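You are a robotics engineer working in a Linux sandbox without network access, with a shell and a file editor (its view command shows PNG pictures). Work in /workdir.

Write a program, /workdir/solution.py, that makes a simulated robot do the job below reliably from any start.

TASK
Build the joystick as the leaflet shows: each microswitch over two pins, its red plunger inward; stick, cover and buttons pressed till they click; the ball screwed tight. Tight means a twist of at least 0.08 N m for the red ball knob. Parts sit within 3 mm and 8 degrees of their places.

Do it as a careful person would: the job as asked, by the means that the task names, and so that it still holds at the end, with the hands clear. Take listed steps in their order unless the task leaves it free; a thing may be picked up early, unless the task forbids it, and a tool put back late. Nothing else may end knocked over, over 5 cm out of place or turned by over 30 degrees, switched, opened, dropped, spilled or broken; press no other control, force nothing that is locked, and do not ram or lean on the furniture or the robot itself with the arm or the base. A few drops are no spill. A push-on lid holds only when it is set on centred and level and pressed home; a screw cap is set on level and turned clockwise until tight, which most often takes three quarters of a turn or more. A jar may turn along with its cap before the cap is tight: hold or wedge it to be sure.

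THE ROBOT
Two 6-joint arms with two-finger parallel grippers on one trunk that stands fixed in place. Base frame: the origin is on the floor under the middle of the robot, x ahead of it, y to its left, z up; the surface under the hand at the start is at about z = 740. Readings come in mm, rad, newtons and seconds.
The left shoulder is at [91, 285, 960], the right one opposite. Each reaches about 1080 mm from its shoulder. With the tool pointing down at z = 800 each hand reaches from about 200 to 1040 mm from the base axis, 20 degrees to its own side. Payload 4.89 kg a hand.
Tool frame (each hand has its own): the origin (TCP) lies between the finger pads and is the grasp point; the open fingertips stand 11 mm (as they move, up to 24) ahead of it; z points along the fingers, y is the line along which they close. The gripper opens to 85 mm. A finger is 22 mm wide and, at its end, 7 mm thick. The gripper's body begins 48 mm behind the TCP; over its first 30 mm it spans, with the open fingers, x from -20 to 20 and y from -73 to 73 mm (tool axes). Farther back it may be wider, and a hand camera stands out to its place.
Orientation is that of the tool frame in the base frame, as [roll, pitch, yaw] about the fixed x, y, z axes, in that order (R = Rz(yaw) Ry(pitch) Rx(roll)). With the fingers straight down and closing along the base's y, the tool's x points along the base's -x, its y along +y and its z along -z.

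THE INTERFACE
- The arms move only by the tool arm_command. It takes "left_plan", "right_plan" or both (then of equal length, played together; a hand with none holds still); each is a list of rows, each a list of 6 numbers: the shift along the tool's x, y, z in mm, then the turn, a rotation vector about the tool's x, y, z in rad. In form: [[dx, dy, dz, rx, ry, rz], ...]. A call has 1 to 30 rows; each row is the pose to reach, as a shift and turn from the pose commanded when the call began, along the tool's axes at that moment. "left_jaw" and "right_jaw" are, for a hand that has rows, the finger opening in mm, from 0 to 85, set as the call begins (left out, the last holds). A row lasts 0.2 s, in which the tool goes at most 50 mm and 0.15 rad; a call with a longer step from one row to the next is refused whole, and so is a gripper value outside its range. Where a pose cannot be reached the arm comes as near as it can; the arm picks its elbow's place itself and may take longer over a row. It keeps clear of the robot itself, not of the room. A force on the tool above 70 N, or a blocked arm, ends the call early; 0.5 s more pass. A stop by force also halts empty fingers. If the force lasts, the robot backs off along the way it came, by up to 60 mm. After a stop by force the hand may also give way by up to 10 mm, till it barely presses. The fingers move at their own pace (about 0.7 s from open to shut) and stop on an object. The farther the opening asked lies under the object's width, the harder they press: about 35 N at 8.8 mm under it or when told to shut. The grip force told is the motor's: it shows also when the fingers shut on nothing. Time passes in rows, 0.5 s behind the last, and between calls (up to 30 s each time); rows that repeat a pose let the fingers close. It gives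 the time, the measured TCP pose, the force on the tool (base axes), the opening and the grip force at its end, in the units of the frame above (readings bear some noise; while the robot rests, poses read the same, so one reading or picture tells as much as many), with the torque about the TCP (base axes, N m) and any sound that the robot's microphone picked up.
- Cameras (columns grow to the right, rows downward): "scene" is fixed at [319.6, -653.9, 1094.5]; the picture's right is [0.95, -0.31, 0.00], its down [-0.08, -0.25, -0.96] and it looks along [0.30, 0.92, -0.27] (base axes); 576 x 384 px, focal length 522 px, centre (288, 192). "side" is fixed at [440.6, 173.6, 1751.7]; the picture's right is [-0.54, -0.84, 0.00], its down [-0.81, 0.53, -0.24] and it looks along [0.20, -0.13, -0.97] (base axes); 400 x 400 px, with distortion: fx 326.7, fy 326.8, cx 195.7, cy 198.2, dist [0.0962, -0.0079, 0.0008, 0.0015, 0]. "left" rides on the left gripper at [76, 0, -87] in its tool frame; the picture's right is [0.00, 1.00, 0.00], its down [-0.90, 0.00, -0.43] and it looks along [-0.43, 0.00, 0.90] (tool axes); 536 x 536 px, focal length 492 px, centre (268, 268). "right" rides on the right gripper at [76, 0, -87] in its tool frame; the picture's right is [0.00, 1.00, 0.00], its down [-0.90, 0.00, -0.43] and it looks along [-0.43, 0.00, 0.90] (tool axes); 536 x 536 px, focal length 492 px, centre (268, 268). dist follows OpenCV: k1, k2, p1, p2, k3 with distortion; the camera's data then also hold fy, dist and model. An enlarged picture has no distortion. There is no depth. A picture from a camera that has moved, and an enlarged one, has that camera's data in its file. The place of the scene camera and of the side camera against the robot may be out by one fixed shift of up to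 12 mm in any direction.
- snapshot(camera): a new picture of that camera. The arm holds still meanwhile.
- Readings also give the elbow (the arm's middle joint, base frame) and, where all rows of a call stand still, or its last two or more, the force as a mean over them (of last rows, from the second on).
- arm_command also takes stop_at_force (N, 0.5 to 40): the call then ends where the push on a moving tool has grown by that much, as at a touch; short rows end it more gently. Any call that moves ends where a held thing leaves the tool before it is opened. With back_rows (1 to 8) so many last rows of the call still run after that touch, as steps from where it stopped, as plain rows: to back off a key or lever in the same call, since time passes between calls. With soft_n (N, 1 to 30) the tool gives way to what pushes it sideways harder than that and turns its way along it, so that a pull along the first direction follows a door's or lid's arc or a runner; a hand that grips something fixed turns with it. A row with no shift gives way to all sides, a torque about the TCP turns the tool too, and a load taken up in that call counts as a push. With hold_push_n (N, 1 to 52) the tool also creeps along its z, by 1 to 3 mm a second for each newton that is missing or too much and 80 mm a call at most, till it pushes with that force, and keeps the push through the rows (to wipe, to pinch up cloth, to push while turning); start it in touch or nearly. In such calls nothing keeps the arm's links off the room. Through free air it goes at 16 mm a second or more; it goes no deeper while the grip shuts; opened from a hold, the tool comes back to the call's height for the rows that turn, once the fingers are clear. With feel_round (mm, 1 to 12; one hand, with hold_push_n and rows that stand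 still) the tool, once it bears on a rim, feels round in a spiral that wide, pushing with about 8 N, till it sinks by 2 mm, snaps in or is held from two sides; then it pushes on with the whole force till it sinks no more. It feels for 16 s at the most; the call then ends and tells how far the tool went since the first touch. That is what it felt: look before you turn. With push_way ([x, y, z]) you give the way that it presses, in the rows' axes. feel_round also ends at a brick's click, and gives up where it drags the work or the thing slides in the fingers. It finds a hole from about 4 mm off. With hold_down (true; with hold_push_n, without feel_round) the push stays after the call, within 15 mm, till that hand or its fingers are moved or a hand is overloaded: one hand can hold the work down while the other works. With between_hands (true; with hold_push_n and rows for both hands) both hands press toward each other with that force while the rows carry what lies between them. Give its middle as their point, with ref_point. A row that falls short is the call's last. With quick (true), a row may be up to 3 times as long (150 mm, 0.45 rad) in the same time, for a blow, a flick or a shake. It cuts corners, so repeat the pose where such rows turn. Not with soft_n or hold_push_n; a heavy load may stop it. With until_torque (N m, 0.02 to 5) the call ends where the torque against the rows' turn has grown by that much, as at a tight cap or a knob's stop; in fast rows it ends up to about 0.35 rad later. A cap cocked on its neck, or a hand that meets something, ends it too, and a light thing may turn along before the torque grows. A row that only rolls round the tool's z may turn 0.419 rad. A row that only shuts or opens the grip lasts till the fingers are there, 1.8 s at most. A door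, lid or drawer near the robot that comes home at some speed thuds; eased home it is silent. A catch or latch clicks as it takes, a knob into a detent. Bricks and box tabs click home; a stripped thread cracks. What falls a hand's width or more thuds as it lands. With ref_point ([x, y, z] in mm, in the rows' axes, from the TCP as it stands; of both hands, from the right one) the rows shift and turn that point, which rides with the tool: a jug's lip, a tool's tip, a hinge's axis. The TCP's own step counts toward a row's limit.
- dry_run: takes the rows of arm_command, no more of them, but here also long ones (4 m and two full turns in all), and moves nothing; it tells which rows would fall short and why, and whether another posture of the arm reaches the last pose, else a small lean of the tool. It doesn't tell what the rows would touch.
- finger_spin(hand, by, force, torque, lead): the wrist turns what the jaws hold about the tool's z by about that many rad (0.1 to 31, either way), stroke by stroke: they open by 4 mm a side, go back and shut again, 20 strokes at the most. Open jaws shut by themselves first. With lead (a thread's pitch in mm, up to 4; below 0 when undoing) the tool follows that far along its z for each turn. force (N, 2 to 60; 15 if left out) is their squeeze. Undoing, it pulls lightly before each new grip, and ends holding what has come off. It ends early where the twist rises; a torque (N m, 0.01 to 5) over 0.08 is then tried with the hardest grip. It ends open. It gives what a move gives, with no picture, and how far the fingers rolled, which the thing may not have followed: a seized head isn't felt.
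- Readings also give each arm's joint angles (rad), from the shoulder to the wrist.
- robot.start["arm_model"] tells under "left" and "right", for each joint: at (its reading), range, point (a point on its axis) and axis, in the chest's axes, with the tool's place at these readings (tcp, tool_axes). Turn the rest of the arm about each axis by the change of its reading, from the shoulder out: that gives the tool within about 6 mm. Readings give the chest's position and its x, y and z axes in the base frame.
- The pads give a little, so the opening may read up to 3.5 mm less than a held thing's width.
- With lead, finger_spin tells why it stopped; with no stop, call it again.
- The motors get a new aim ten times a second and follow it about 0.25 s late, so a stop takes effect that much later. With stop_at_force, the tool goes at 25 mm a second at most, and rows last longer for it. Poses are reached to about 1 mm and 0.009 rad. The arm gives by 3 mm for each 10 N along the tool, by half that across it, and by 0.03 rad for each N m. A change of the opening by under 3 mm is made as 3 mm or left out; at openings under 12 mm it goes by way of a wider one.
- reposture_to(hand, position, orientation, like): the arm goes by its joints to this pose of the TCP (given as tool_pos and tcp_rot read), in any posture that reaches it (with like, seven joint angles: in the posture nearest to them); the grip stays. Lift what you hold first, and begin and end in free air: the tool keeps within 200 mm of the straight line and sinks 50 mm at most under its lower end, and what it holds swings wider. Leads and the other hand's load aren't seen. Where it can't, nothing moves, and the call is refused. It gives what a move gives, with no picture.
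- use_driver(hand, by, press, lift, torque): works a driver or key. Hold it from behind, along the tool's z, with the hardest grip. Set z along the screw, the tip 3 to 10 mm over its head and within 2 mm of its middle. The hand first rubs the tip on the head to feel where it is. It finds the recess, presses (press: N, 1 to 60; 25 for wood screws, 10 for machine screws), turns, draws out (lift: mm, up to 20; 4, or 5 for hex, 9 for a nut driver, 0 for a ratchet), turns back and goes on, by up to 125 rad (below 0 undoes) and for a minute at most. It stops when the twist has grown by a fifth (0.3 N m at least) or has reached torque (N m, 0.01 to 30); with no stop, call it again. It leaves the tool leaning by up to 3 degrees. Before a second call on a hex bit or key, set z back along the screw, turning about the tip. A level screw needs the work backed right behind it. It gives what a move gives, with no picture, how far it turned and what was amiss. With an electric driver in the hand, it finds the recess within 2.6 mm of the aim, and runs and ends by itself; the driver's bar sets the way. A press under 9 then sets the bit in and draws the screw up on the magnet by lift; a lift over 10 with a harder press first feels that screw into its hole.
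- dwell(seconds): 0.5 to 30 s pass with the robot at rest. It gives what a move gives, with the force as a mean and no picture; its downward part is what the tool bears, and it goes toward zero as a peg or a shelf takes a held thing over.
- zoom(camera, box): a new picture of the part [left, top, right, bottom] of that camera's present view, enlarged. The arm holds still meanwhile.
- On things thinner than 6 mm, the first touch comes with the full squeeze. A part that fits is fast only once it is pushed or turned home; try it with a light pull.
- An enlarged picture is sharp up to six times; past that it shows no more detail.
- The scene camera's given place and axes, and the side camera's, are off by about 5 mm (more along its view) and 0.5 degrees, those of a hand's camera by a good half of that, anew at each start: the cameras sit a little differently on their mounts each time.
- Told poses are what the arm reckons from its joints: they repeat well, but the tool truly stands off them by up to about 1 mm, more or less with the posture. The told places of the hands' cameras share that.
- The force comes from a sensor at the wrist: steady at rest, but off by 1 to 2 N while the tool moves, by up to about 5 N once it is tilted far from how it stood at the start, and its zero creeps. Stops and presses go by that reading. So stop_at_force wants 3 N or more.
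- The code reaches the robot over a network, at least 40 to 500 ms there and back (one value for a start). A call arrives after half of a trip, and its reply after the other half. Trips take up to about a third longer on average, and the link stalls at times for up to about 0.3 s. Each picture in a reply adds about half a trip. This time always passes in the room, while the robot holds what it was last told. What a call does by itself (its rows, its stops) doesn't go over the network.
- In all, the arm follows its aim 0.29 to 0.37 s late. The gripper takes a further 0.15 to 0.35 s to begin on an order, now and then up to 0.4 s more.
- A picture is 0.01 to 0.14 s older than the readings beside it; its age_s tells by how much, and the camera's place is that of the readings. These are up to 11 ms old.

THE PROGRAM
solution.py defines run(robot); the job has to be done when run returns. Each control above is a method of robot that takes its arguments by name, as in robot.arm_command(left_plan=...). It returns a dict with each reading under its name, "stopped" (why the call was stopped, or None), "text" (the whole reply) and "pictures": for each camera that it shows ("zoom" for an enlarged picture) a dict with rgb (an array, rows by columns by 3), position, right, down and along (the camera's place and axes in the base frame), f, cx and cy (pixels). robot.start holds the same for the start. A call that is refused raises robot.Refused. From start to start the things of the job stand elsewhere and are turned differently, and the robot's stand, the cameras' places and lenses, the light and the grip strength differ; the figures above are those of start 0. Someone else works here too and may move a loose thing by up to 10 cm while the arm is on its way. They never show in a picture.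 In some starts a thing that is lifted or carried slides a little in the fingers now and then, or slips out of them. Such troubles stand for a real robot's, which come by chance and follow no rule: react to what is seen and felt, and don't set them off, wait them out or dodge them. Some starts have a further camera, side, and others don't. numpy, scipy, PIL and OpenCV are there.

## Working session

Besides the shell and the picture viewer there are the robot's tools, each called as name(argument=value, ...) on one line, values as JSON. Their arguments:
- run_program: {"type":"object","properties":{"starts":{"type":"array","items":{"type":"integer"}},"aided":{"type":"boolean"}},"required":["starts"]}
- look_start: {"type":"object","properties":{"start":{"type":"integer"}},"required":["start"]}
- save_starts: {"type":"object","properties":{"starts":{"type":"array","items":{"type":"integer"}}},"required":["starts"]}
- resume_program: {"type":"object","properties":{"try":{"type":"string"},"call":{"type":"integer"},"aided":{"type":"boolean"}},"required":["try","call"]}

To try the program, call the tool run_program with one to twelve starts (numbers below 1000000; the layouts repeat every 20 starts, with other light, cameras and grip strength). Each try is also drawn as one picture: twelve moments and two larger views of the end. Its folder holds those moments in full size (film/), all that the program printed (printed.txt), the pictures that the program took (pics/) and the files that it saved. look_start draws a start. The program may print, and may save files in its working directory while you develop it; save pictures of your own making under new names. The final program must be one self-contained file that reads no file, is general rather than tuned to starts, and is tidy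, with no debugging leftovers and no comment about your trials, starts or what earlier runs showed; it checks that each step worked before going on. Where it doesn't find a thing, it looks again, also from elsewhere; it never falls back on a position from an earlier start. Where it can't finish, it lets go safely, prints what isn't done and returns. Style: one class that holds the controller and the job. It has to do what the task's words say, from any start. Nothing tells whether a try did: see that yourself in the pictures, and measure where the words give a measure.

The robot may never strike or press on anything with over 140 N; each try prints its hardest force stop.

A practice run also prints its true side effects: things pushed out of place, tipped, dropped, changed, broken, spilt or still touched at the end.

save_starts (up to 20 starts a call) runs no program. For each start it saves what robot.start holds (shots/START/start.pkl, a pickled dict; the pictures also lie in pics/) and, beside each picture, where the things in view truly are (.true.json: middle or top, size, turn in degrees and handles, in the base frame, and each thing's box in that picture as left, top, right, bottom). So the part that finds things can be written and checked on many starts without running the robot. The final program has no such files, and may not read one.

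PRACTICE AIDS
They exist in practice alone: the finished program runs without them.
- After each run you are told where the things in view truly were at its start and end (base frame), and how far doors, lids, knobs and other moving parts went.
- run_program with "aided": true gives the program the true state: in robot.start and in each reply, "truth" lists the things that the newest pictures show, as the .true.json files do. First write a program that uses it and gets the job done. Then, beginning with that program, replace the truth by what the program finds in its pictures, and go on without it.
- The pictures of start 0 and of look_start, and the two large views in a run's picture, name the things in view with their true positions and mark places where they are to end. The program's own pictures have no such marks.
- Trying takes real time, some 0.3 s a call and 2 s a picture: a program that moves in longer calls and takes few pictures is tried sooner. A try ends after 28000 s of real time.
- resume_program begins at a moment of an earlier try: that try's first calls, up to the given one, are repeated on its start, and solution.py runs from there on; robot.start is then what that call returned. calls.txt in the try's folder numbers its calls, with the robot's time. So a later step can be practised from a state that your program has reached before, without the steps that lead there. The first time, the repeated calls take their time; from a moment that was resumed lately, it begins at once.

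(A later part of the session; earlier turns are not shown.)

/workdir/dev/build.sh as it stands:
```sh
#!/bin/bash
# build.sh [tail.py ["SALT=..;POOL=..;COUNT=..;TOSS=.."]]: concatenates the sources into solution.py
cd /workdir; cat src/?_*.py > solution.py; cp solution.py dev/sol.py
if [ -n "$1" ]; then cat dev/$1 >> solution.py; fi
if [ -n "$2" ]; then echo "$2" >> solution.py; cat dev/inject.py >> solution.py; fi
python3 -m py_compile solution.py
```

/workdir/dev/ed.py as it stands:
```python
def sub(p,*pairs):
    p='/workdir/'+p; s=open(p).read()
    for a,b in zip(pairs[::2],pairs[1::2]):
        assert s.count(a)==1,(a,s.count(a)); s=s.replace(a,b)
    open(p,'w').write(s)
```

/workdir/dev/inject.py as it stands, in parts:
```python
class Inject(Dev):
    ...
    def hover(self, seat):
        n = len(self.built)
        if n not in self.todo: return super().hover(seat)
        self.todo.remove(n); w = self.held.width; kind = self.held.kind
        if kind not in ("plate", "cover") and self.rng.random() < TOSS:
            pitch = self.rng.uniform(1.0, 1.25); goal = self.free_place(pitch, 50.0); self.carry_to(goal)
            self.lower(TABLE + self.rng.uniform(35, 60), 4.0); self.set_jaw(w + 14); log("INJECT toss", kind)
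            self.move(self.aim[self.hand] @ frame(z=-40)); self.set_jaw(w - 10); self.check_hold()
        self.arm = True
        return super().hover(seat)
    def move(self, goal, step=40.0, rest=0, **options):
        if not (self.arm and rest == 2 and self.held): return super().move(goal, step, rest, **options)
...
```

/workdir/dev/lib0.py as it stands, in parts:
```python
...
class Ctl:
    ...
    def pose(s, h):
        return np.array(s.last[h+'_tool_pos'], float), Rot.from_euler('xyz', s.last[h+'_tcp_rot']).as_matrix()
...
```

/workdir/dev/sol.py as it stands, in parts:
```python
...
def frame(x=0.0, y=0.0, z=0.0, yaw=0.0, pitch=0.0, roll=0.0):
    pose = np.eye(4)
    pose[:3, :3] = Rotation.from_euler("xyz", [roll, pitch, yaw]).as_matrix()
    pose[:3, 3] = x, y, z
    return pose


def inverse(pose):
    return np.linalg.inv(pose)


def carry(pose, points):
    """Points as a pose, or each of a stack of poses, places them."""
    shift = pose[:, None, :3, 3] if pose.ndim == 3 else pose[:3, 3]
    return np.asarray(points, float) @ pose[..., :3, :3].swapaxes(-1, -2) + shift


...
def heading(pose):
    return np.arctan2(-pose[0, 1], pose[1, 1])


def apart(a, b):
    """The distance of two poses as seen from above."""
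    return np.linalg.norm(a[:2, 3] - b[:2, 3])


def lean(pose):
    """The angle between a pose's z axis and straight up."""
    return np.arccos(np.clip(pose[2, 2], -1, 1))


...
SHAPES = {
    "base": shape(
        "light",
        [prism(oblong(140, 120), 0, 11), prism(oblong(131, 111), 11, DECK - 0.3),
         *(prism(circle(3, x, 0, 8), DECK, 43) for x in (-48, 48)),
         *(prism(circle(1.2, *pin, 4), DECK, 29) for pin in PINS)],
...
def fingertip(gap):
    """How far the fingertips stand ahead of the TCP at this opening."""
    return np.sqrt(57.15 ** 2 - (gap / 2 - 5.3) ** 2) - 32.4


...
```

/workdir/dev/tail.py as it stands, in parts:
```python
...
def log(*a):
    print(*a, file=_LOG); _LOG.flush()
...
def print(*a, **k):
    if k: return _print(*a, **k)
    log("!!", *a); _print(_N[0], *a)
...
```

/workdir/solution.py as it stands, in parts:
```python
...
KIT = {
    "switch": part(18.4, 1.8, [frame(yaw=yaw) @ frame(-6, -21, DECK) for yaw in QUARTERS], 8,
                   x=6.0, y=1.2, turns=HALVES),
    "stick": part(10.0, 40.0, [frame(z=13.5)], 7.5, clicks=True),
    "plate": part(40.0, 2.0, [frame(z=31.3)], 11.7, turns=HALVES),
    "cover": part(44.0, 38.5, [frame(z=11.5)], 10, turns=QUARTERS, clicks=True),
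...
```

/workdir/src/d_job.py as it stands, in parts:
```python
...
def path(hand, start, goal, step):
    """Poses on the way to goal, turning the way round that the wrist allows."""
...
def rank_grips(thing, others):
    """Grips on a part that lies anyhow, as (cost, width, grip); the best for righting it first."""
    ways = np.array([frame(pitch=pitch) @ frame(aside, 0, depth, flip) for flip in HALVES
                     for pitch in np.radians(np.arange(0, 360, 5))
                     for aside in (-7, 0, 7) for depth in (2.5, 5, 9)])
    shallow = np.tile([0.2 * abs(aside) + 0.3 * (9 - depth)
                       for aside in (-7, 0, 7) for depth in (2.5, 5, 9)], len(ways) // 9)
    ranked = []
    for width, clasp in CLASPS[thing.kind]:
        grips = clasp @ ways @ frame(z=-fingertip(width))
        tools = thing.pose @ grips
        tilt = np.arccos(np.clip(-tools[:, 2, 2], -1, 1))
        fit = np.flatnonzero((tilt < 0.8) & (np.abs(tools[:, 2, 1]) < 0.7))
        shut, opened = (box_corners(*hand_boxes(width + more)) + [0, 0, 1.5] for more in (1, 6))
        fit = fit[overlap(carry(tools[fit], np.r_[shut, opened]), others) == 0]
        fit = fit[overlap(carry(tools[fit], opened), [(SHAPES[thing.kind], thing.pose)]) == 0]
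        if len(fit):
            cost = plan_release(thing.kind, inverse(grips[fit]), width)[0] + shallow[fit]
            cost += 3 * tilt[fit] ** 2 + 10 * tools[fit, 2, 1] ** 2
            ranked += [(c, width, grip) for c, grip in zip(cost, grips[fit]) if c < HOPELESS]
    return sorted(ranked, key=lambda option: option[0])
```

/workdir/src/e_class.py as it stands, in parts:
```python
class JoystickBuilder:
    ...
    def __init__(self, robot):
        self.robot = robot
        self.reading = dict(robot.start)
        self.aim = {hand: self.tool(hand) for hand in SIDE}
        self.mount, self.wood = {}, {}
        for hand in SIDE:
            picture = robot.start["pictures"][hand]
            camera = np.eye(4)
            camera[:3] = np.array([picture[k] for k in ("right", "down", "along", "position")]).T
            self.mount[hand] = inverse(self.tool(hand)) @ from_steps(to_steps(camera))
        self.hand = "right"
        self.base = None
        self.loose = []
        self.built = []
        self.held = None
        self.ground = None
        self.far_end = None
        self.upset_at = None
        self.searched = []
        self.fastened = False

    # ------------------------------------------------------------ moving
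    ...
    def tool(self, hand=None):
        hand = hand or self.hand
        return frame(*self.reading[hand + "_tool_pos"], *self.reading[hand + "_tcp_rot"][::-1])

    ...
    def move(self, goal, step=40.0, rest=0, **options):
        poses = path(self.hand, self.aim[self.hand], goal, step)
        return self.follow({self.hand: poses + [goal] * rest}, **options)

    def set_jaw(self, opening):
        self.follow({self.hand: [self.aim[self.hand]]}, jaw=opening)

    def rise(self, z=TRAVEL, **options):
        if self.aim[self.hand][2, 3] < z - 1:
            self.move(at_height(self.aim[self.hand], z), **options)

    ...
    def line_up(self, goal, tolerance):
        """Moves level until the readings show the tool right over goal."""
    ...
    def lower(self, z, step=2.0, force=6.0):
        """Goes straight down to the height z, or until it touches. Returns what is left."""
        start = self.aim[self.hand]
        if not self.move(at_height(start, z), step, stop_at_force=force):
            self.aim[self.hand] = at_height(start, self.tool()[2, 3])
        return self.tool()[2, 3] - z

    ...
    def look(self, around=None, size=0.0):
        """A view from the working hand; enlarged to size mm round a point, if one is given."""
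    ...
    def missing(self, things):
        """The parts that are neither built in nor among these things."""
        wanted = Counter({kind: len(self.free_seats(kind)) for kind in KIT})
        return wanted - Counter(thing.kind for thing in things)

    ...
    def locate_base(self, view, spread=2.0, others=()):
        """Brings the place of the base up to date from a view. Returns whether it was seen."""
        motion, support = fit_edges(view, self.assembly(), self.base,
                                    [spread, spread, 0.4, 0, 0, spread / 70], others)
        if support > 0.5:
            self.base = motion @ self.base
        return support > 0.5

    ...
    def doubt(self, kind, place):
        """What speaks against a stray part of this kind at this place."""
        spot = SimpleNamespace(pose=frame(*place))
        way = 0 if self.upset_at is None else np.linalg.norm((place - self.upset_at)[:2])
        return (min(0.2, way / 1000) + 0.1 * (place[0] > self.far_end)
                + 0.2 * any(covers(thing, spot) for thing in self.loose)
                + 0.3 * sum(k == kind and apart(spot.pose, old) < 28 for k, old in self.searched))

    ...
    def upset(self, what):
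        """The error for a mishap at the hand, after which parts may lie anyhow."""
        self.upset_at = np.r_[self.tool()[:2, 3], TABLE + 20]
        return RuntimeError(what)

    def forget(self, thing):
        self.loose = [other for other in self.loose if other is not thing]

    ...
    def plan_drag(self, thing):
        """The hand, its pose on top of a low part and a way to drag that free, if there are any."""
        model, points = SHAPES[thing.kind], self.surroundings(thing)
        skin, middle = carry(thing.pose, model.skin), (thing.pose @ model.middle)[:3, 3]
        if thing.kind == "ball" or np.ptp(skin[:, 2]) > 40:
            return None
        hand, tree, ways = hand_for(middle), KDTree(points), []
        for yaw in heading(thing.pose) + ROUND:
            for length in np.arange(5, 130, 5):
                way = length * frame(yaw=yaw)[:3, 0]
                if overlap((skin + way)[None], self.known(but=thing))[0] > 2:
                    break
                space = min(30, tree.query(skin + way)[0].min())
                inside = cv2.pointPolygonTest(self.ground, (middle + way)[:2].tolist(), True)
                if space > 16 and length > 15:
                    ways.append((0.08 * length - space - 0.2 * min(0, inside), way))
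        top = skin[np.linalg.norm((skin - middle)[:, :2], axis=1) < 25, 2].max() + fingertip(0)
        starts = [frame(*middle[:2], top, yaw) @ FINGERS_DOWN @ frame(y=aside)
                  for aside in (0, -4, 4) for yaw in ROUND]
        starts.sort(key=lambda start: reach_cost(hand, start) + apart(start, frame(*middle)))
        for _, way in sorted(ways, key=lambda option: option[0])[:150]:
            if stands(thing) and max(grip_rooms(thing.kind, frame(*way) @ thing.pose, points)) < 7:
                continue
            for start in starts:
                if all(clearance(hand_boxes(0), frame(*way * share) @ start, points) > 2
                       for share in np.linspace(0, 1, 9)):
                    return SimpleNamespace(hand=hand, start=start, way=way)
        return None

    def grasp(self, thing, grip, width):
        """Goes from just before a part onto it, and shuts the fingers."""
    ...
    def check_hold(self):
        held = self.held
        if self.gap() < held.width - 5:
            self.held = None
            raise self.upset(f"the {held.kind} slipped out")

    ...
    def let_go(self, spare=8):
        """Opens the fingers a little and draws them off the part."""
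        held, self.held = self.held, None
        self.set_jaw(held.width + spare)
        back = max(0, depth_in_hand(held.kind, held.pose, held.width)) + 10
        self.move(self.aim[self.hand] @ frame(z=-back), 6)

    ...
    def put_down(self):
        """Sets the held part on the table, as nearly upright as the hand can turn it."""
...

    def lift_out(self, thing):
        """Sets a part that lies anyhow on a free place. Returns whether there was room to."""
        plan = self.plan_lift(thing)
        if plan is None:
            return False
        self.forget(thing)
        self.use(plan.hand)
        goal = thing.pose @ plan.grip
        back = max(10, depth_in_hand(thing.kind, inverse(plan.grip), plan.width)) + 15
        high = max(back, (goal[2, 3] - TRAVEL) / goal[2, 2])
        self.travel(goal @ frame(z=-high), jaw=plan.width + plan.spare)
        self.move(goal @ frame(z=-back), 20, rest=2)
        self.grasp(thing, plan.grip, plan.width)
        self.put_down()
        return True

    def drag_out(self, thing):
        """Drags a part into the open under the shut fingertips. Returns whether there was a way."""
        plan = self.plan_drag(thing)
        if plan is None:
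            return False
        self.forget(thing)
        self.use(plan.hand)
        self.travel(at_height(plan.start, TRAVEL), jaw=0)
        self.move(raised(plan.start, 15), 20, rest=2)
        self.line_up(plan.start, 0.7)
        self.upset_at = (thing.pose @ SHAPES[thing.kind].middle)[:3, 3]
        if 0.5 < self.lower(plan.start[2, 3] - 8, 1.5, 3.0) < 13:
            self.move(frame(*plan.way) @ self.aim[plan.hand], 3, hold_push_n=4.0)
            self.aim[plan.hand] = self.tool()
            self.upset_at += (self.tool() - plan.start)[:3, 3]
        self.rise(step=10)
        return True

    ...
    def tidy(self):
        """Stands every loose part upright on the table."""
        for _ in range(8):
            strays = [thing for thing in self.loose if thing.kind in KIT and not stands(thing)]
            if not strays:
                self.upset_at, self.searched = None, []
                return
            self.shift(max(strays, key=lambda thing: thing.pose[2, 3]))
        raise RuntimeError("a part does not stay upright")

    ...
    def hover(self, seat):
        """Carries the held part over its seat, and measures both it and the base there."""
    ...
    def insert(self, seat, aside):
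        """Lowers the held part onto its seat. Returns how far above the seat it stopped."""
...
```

```bash
cd /workdir; awk '/^STRAY 125/{f=1} f' runs/022_start49/log.txt | cut -c1-250 | head -16; echo; grep -h -B1 "slipped out" runs/0{1,2}*/log.txt | grep -v "^--" | paste - - | grep -v INJECT | grep -o "the [a-z]* slipped" | sort | uniq -c; cd dev; OMP_NUM_THREADS=1 python3 sv.py 022 42 2; OMP_NUM_THREADS=1 NOEV=1 python3 st.py 022 49 125; cp /tmp/m.png /tmp/m49.png;  OMP_NUM_THREADS=1 NOEV=1 python3 st.py 022 44 220 236; cp /tmp/m.png /tmp/m44.png
```

```text
STRAY 125 stick [616. 138. 754.] 15s -> [620.  130.6 748.1] lean 97 sup 0.72
-- fetch ['stick'] wall 227
-- shift [] wall 227
PLAN stick lean 97 None
PLAN drag stick (array([620., 127., 785.]), array([-11.,  79.,   0.])) 0s
130 t249 l arm 13 {'left_jaw': 0.0} pos [619.9, 127.2, 870.0] y-15 tilt0 err [0.3, -0.1, 0.0] F [-0.3, -1.0, -0.3] Tz 0.04 gap 0.0  
131 t251 l arm 6  pos [619.3, 126.6, 800.4] y-15 tilt0 err [-0.3, -0.7, 0.1] F [0.1, 0.1, -0.1] Tz 0.01 gap 0.0  
132 t252 l arm 2  pos [619.5, 127.5, 800.5] y-15 tilt0 err [-0.4, -0.4, 0.2] F [-0.6, 0.1, 0.4] Tz 0.01 gap 0.0  
133 t256 l arm 16 {'stop_at_force': 3.0} pos [619.7, 127.3, 777.6] y-15 tilt0 err [-0.2, -0.6, 0.3] F [0.8, 0.0, 0.1] Tz 0.01 gap 0.0  
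134 t259 l arm 10  pos [619.3, 127.6, 869.9] y-15 tilt0 err [-0.6, -0.3, -0.1] F [0.1, 0.3, -0.3] Tz 0.01 gap 0.0  
135 t262 l arm 13 {'left_jaw': 85.0} pos [627.1, 166.1, 890.2] y-101 tilt0 err [-0.4, -0.4, 0.2] F [-0.2, 0.0, -0.4] Tz 0.0 gap 85.2  
137 t266 l arm 13 {'left_jaw': 85.0} pos [580.4, 137.5, 890.0] y-15 tilt0 err [-0.7, -0.4, 0.0] F [0.2, -0.1, 0.0] Tz 0.01 gap 85.2  
139 t270 l arm 13 {'left_jaw': 85.0} pos [606.0, 88.7, 890.1] y71 tilt0 err [-0.3, -0.9, 0.1] F [-0.2, 0.5, -0.2] Tz 0.0 gap 85.2  
STRAY 136 stick [620. 127. 748.] 10s -> [619.9 130.5 747.6] lean 97 sup 0.75
-- shift [] wall 256
PLAN stick lean 97 None

     10 the ball slipped
     15 the button slipped
     15 the cover slipped
     18 the plate slipped
     20 the stick slipped
     40 the switch slipped
     10 the washer slipped
stick [(0.62, 898, -228), (0.58, 574, -492), (0.51, 806, 128), (0.49, 512, -516), (0.43, 898, -462), (0.36, 528, -66), (0.33, 808, 74)]
125 stick [616. 138. 754.] [620.  130.6 748.1] 97 0.72
220 plate [508.  76. 765.] [506.4  53.5 781. ] 7 0.99
236 plate [411. 186. 830.] [419.5 190.2 767.7] 22 0.0
```

View /tmp/m49.png

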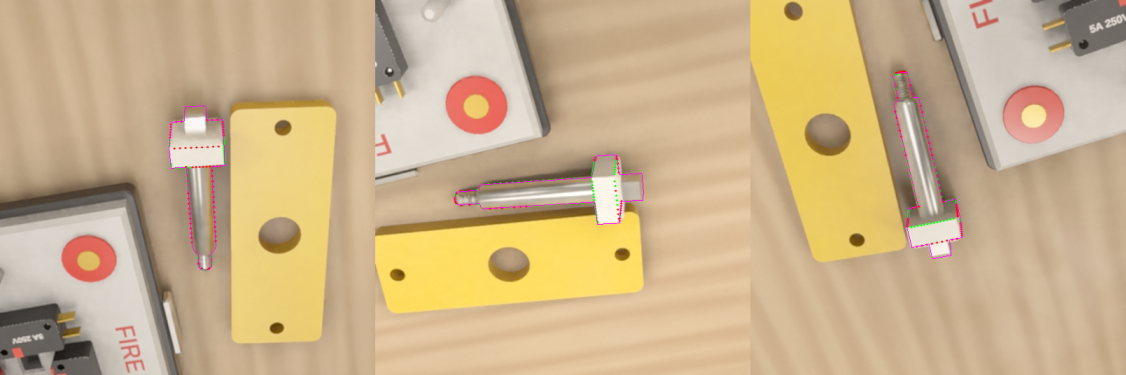

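View /tmp/m44.png

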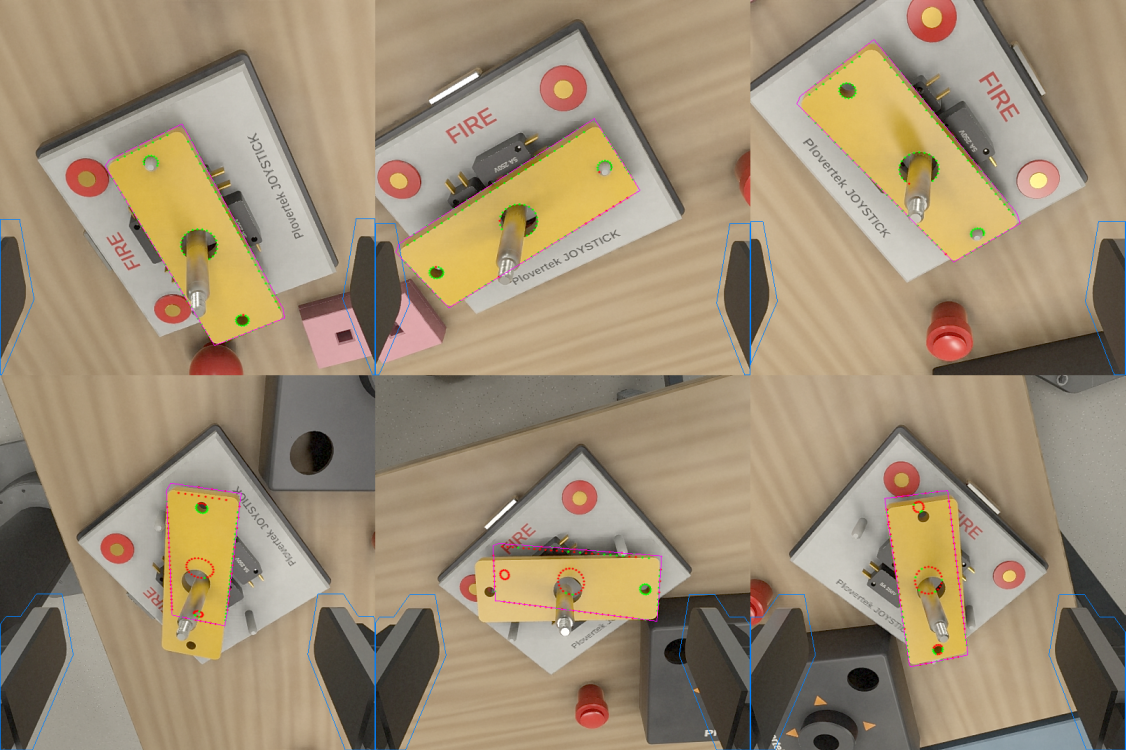

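```bash
cd /workdir; cat > /tmp/sl.py <<'E'
import glob,re
for f in sorted(glob.glob('/workdir/runs/0*/log.txt')):
    L=open(f).read().split('\n'); 
    for i,l in enumerate(L):
        if 'slipped out' in l and l.startswith('!!'):
            prev=L[max(0,i-6):i]
            if any('INJECT' in p for p in prev): continue
            left=[p for p in prev if 'left the tool' in p]
            ph=[p for p in L[:i] if p.startswith('-- ')][-1].split()[1]
            p=(left or [q for q in prev if ' arm ' in q])[-1]
            m=re.search(r'arm (\d+).*pos (\[.*?\]).*err (\[.*?\])',p); row=re.search(r'row (\d+)',p)
            nxt=[q for q in L[i:i+60] if 'TILT' in q][:1]
            end=[q for q in L if q.startswith('!! built')]
            print(f.split('/')[3],l.split()[-3],ph,m and m.groups(),row and row.group(1),'|',nxt and nxt[0].split('TILT')[1][-32:],'|',end and end[0].split()[2])
E
python3 /tmp/sl.py | cut -c1-200 | tail -50; ls runs | wc -l
```

```text
012_start27 cover fetch ('5', '[655.9, 405.4, 900.1]', '[-0.1, -0.4, 0.1]') 5 | [] | 7
012_start27 button fetch ('9', '[645.6, 159.1, 852.6]', '[-0.7, -0.5, -0.1]') 9 | [] | 7
012_start28 button fetch ('6', '[648.0, 120.1, 852.6]', '[-0.7, 0.3, -0.8]') 6 | 53.0] 69.0 80 [28.0, 28.0, 30.0] | 8
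014_start14 switch fetch ('11', '[647.7, -188.6, 819.0]', '[65.9, -83.6, -0.3]') 5 | [] | 3
015_start22 button fetch ('8', '[621.8, 43.3, 854.1]', '[29.7, 51.4, 0.2]') 5 | e button [676.0, 92.0, 753.0] 81 | 11
015_start8 stick put_down ('30', '[458.3, -115.7, 795.0]', '[10.2, 16.1, 0.7]') 22 |  stick [433.0, -110.0, 748.0] 96 | 11
015_start8 plate fetch ('17', '[672.1, 182.7, 864.4]', '[59.4, 112.7, -0.0]') 4 |  plate [667.0, 237.0, 744.0] 180 | 11
015_start8 button fetch ('6', '[648.1, 120.7, 862.8]', '[0.2, 0.0, -0.7]') 6 | button [815.0, 309.0, 755.0] 180 | 11
015_start8 button put_down ('28', '[676.4, 333.1, 790.1]', '[40.5, -7.0, 0.4]') 21 | button [692.0, 299.0, 755.0] 180 | 11
016_start14 button fetch ('6', '[617.3, -37.2, 860.9]', '[-0.3, -0.1, -2.3]') 5 | button [834.0, -297.0, 753.0] 81 | 11
016_start30 button fetch ('5', '[650.4, 282.9, 878.8]', '[-0.6, 0.0, -2.3]') 5 | button [707.0, 266.0, 755.0] 180 | 11
018_start20 switch fetch ('3', '[521.0, 150.7, 819.1]', '[-0.6, -0.2, -0.4]') 3 | [] | 11
020_start37 switch insert ('8', '[627.5, -88.7, 798.5]', '[0.1, -0.1, 11.0]') 1 | [] | 11
020_start7 switch fetch ('12', '[519.2, 192.4, 819.9]', '[-89.1, 63.4, -0.0]') 4 | oswitch [506.0, 122.0, 749.0] 90 | 11
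021_start40 plate fetch ('5', '[760.8, 65.9, 857.3]', '[0.1, -0.8, -5.5]') 5 | [] | 10
021_start40 ball fetch ('9', '[640.9, 12.5, 870.1]', '[-1.2, -101.3, -0.5]') 5 | ll knob [77.0, -273.0, 17.0] 161 | 10
021_start45 washer fetch ('5', '[603.9, -212.8, 866.2]', '[-0.1, -0.5, -0.4]') 5 | [] | 11
021_start50 cover fetch ('6', '[547.1, 205.6, 872.8]', '[0.2, -2.0, -28.2]') 5 | [] | 11
022_start44 plate insert ('14', '[505.5, 53.0, 834.6]', '[2.4, 0.7, 23.6]') 9 | ate plate [507.0, 53.0, 781.0] 7 | 5
022_start47 plate fetch ('5', '[764.2, 103.9, 862.9]', '[-1.1, 0.3, -0.7]') 5 | [] | 11
022_start47 plate fetch ('5', '[751.1, 98.8, 863.4]', '[-0.3, -0.1, -0.4]') 5 | [] | 11
89
```

```bash
cd /workdir; cat > /tmp/e.py <<'E'
import sys; sys.path.insert(0,'/workdir/dev')
from ed import sub
sub('src/e_class.py',
'''        self.searched = []
        self.fastened''','''        self.searched = []
        self.dragged = []
        self.fastened''',
'''min(0.2, way / 1000)''','''min(0.4, way / 700)''',
'''                self.upset_at, self.searched = None, []
                return
''','''                if not self.missing(self.loose):
                    self.upset_at, self.searched, self.dragged = None, [], []
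                return
''',
'''        top = skin[np.linalg.norm((skin - middle)[:, :2], axis=1) < 25, 2].max() + fingertip(0)
''','''        reach = np.linalg.norm((skin - middle)[:, :2], axis=1)
        top = skin[reach < reach.min() + 11, 2].max() + fingertip(0)
''',
'''        plan = self.plan_drag(thing)
        if plan is None:
            return False
        self.forget(thing)
''','''        stuck = any(apart(thing.pose, old) < 5 for old in self.dragged)
        plan = None if stuck else self.plan_drag(thing)
        if plan is None:
            return False
        self.dragged.append(thing.pose)
        self.forget(thing)
''',
'''        self.grasp(thing, plan.grip, plan.width)
        self.put_down()
''','''        self.grasp(thing, plan.grip, plan.width)
        if thing.kind == "plate" and apart(thing.pose, self.base) < 10 and lean(thing.pose) < 0.7:
            self.unthread(thing.pose)
        self.put_down()
''',
'''    def lift_out(self, thing):
''','''    def unthread(self, pose):
        """Draws the held plate off the stick; level first, as it jams on a post when cocked."""
        model, start = SHAPES["plate"], self.aim[self.hand]
        top = carry(pose, model.hull)[:, 2].max()
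        level = frame(*pose[:2, 3], top - model.height, heading(pose))
        goal = level @ inverse(pose) @ start
        self.move(goal, 1.0, stop_at_force=10.0)
        self.rise(goal[2, 3] + 10, step=2)
        self.rise(step=10, rest=2)
        self.check_hold()
        view = self.look()
        if not self.locate_base(view, others=[(model, view.tool @ self.held.pose)]):
            self.move(goal, 3.0, stop_at_force=8.0)
            self.let_go()
            raise self.upset("the plate jams on the base")

    def lift_out(self, thing):
''')
sub('src/d_job.py','''            cost += 3 * tilt[fit] ** 2 + 10 * tools[fit, 2, 1] ** 2
''','''            cost += 3 * tilt[fit] ** 2 + 10 * tools[fit, 2, 1] ** 2 + 0.2 * apart(clasp, np.eye(4))
''')
E
python3 /tmp/e.py; cat dev/mock.py | head -80
```

```text
"""A kinematic stand-in that exercises the control flow and the regrasp planning. mock.py [starts]; env DROP=1"""
import off, sol, sys, os
from off import *
def settle(k,P):
    up=P[2,:3]; U=np.vstack([r[0] for r in RESTS[k]]); u=U[(U@up).argmax()]
    if k=='washer': u=np.array([0,0,1. if up[2]>0 else -1.])
    if k in('button','stick','ball') and abs(u[2])<.99: h=up[:2]/np.linalg.norm(up[:2]); u=np.r_[h*np.linalg.norm(u[:2]),u[2]]
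    Q=P.copy(); Q[:3,:3]=P[:3,:3]@Rotation.align_vectors([up],[u])[0].as_matrix(); m=SHAPES[k].middle
    Q[:3,3]+=(P@m-Q@m)[:3,3]; return raised(Q,740-carry(Q,SHAPES[k].hull)[:,2].min())
class Robot:
    class Refused(Exception): pass
    def __init__(s,n):
        s.start=pickle.load(open(f'../shots/{n%20}/start.pkl','rb')); s.r={k:v for k,v in s.start.items() if k!='pictures'}
        s.T={h:toolof(s.r,h) for h in SIDE}; s.n=0; s.pic=s.start['pictures']['right']; s.W=[list(t) for t in truth(n)]; s.hold=None
        s.rng=np.random.default_rng(n); s.low=1e9
    def out(s,**k):
        s.n+=1; assert s.n<2500
        for h in SIDE:
            s.r[h+'_tool_pos']=s.T[h][:3,3].tolist(); s.r[h+'_tcp_rot']=Rotation.from_matrix(s.T[h][:3,:3]).as_euler('xyz').tolist()
        return {**s.r,'stopped':None,'text':'',**k}
    def arm_command(s,**a):
        F={}; f=sys._getframe(1)
        while f: F.setdefault(f.f_code.co_name,f.f_locals); f=f.f_back
        for h in SIDE:
            if h+'_plan' in a:
                R=np.array(a[h+'_plan']); assert len(R)<=30; P=[np.eye(4)]+list(from_steps(R))
                for p,q in zip(P,P[1:]):
                    d=to_steps(inverse(p)@q); assert np.linalg.norm(d[:3])<=50 and np.linalg.norm(d[3:])<=.15,d
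                s.T[h]=s.T[h]@P[-1]
                if 'drag_out' in F and 'lower' in F: s.T[h]=raised(s.T[h],8)
                if h+'_jaw' in a:
                    j=a[h+'_jaw']; s.r[h+'_finger_gap']=j
                    if 'drag_out' in F:
                        t=F['drag_out']['thing']; w=min((w for w in s.W if w[0]==t.kind),key=lambda w:apart(w[1],t.pose)); w[1]=frame(*F['drag_out']['plan'].way)@w[1]; print('   drag',t.kind,F['drag_out']['plan'].way.round())
                    elif 'grasp' in F:
                        t=F['grasp']['thing']; w=min((w for w in s.W if w[0]==t.kind),key=lambda w:apart(w[1],t.pose)); s.W=[x for x in s.W if x is not w]
                        s.hold=(t.kind,inverse(s.T[h])@t.pose); s.r[h+'_finger_gap']=j+10
                        if 'lift_out' in F: print('   take',t.kind,h,'lean',round(np.degrees(lean(t.pose))),'w',j+10,'tilt',round(180-np.degrees(lean(s.T[h]))),end=' -> ')
                    elif 'put_down' in F:
                        k,H=s.hold; Q=s.T[h]@H; s.W.append([k,settle(k,Q)]); print('tilt',round(180-np.degrees(lean(s.T[h]))),'lean',round(np.degrees(lean(Q))),'drop',round(carry(Q,SHAPES[k].hull)[:,2].min()-736),Q[:2,3].round(),'head',round(np.degrees(heading(s.T[h]))))
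                if os.environ.get('DROP') and 'hover' in F and s.rng.random()<.2:
                    k,_=s.hold; b=F['hover']['self']; s.r[h+'_finger_gap']-=10
                    while 1:
                        Q=settle(k,from_steps(np.r_[b.base[:2,3]+s.rng.uniform(-120,120,2),760,Rotation.random(random_state=s.rng).as_rotvec()*(.1 if k in('plate','cover') else 1)]))
                        if 1<KDTree(b.obstacles()).query(carry(Q,SHAPES[k].skin))[0].min()<float(os.environ.get('NEAR',99)) and overlap(carry(raised(Q,.1),SHAPES[k].skin)[None],b.known())[0]==0: break
                    s.W.append([k,Q])
                s.r[h+'_ft_torque']=[0,0,.25*('until_torque' in a)]
        return s.out(text='heard: snap' if 'hold_push_n' in a else '')
    def snapshot(s,camera): return s.out(pictures={camera:s.pic})
    def zoom(s,camera,box): return s.out(pictures={'zoom':s.pic})
    def finger_spin(s,**a): return s.out(stopped='twist')
for n in map(int,sys.argv[1:]) if sys.argv[1:] else range(20):
    r=Robot(n); b=JoystickBuilder(r); mid=lambda k,P:(P@SHAPES[k].middle)[:3,3]
    sol.spot_things=lambda v,kinds,c,reach:[SimpleNamespace(kind=k,pose=P.copy(),quality=.9) for k,P in r.W if k in kinds and np.abs(P[:2,3]-c).max()<reach and lean(P)<.1]
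    sol.search_colours=lambda v,m,c,reach,floor:[(.9,raised(P,floor-740)) for k,P in r.W if k=='base']
    sol.spot_strays=lambda v,kind,known,pl:[(.5,mid(k,P)) for k,P in r.W if k==kind and all(apart(P,Q)>6 for _,Q in known)]
    def fs(V,kind,place,known,th):
        c=[P for k,P in r.W if k==kind and np.abs(mid(k,P)-place)[:2].max()<40 and all(apart(P,Q)>6 for _,Q in known)]
        return (c[0],.9) if c else (np.eye(4),.1)
    sol.identify=fs; sol.fit_edges=lambda *a,**k:(np.eye(4),.9)
    t0=time.time(); b.build(); print(n,len(b.built),r.n,round(time.time()-t0,1))
```

```bash
cd /workdir; cat > /tmp/e.py <<'E'
import sys; sys.path.insert(0,'/workdir/dev')
from ed import sub
sub('src/e_class.py','''self.upset_at, self.searched, self.dragged = None, [], []''','''self.upset_at, self.searched = None, []''')
sub('dev/inject.py','''        self.todo.remove(n); w = self.held.width; kind = self.held.kind
''','''        self.todo.remove(n); w = self.held.width; kind = self.held.kind
        if self.rng.random() < globals().get("LATE", 0):
            super().hover(seat)
            goal = self.base @ seat @ frame(*self.rng.normal(0, 0.7, 2), 0, self.rng.normal(0, 0.015)) @ inverse(self.held.pose)
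            self.line_up(goal, 1.0); z = self.rng.uniform(goal[2, 3] + KIT[kind].lead_in + 2, max(goal[2, 3] + KIT[kind].lead_in + 3, self.tool()[2, 3]))
            self.lower(z, 4.0); self.set_jaw(w + 8); log("INJECT late", kind, round(z - goal[2, 3]))
            self.rise(); self.set_jaw(w - 10); self.check_hold()
''')
E
python3 /tmp/e.py; dev/build.sh; awk 'length>100' solution.py; cd dev; OMP_NUM_THREADS=1 DROP=1 NEAR=4 timeout 500 python3 mock.py 4 5 6 7 2>&1 | grep -v "take\|Mishap: the . *slipped" | tail -12; cd ..; dev/build.sh tail.py "SALT=2;POOL=[4,5];COUNT=2;TOSS=0;LATE=1"
```

```text
Mishap: the cover slipped out.
Mishap: the cover slipped out.
Mishap: the washer slipped out.
Mishap: the ball slipped out.
Mishap: the ball slipped out.
6 11 682 59.3
Mishap: the switch slipped out.
Mishap: the stick slipped out.
Mishap: the plate slipped out.
   drag plate [-74.  11.   0.]
Mishap: the ball slipped out.
7 11 454 11.9
```

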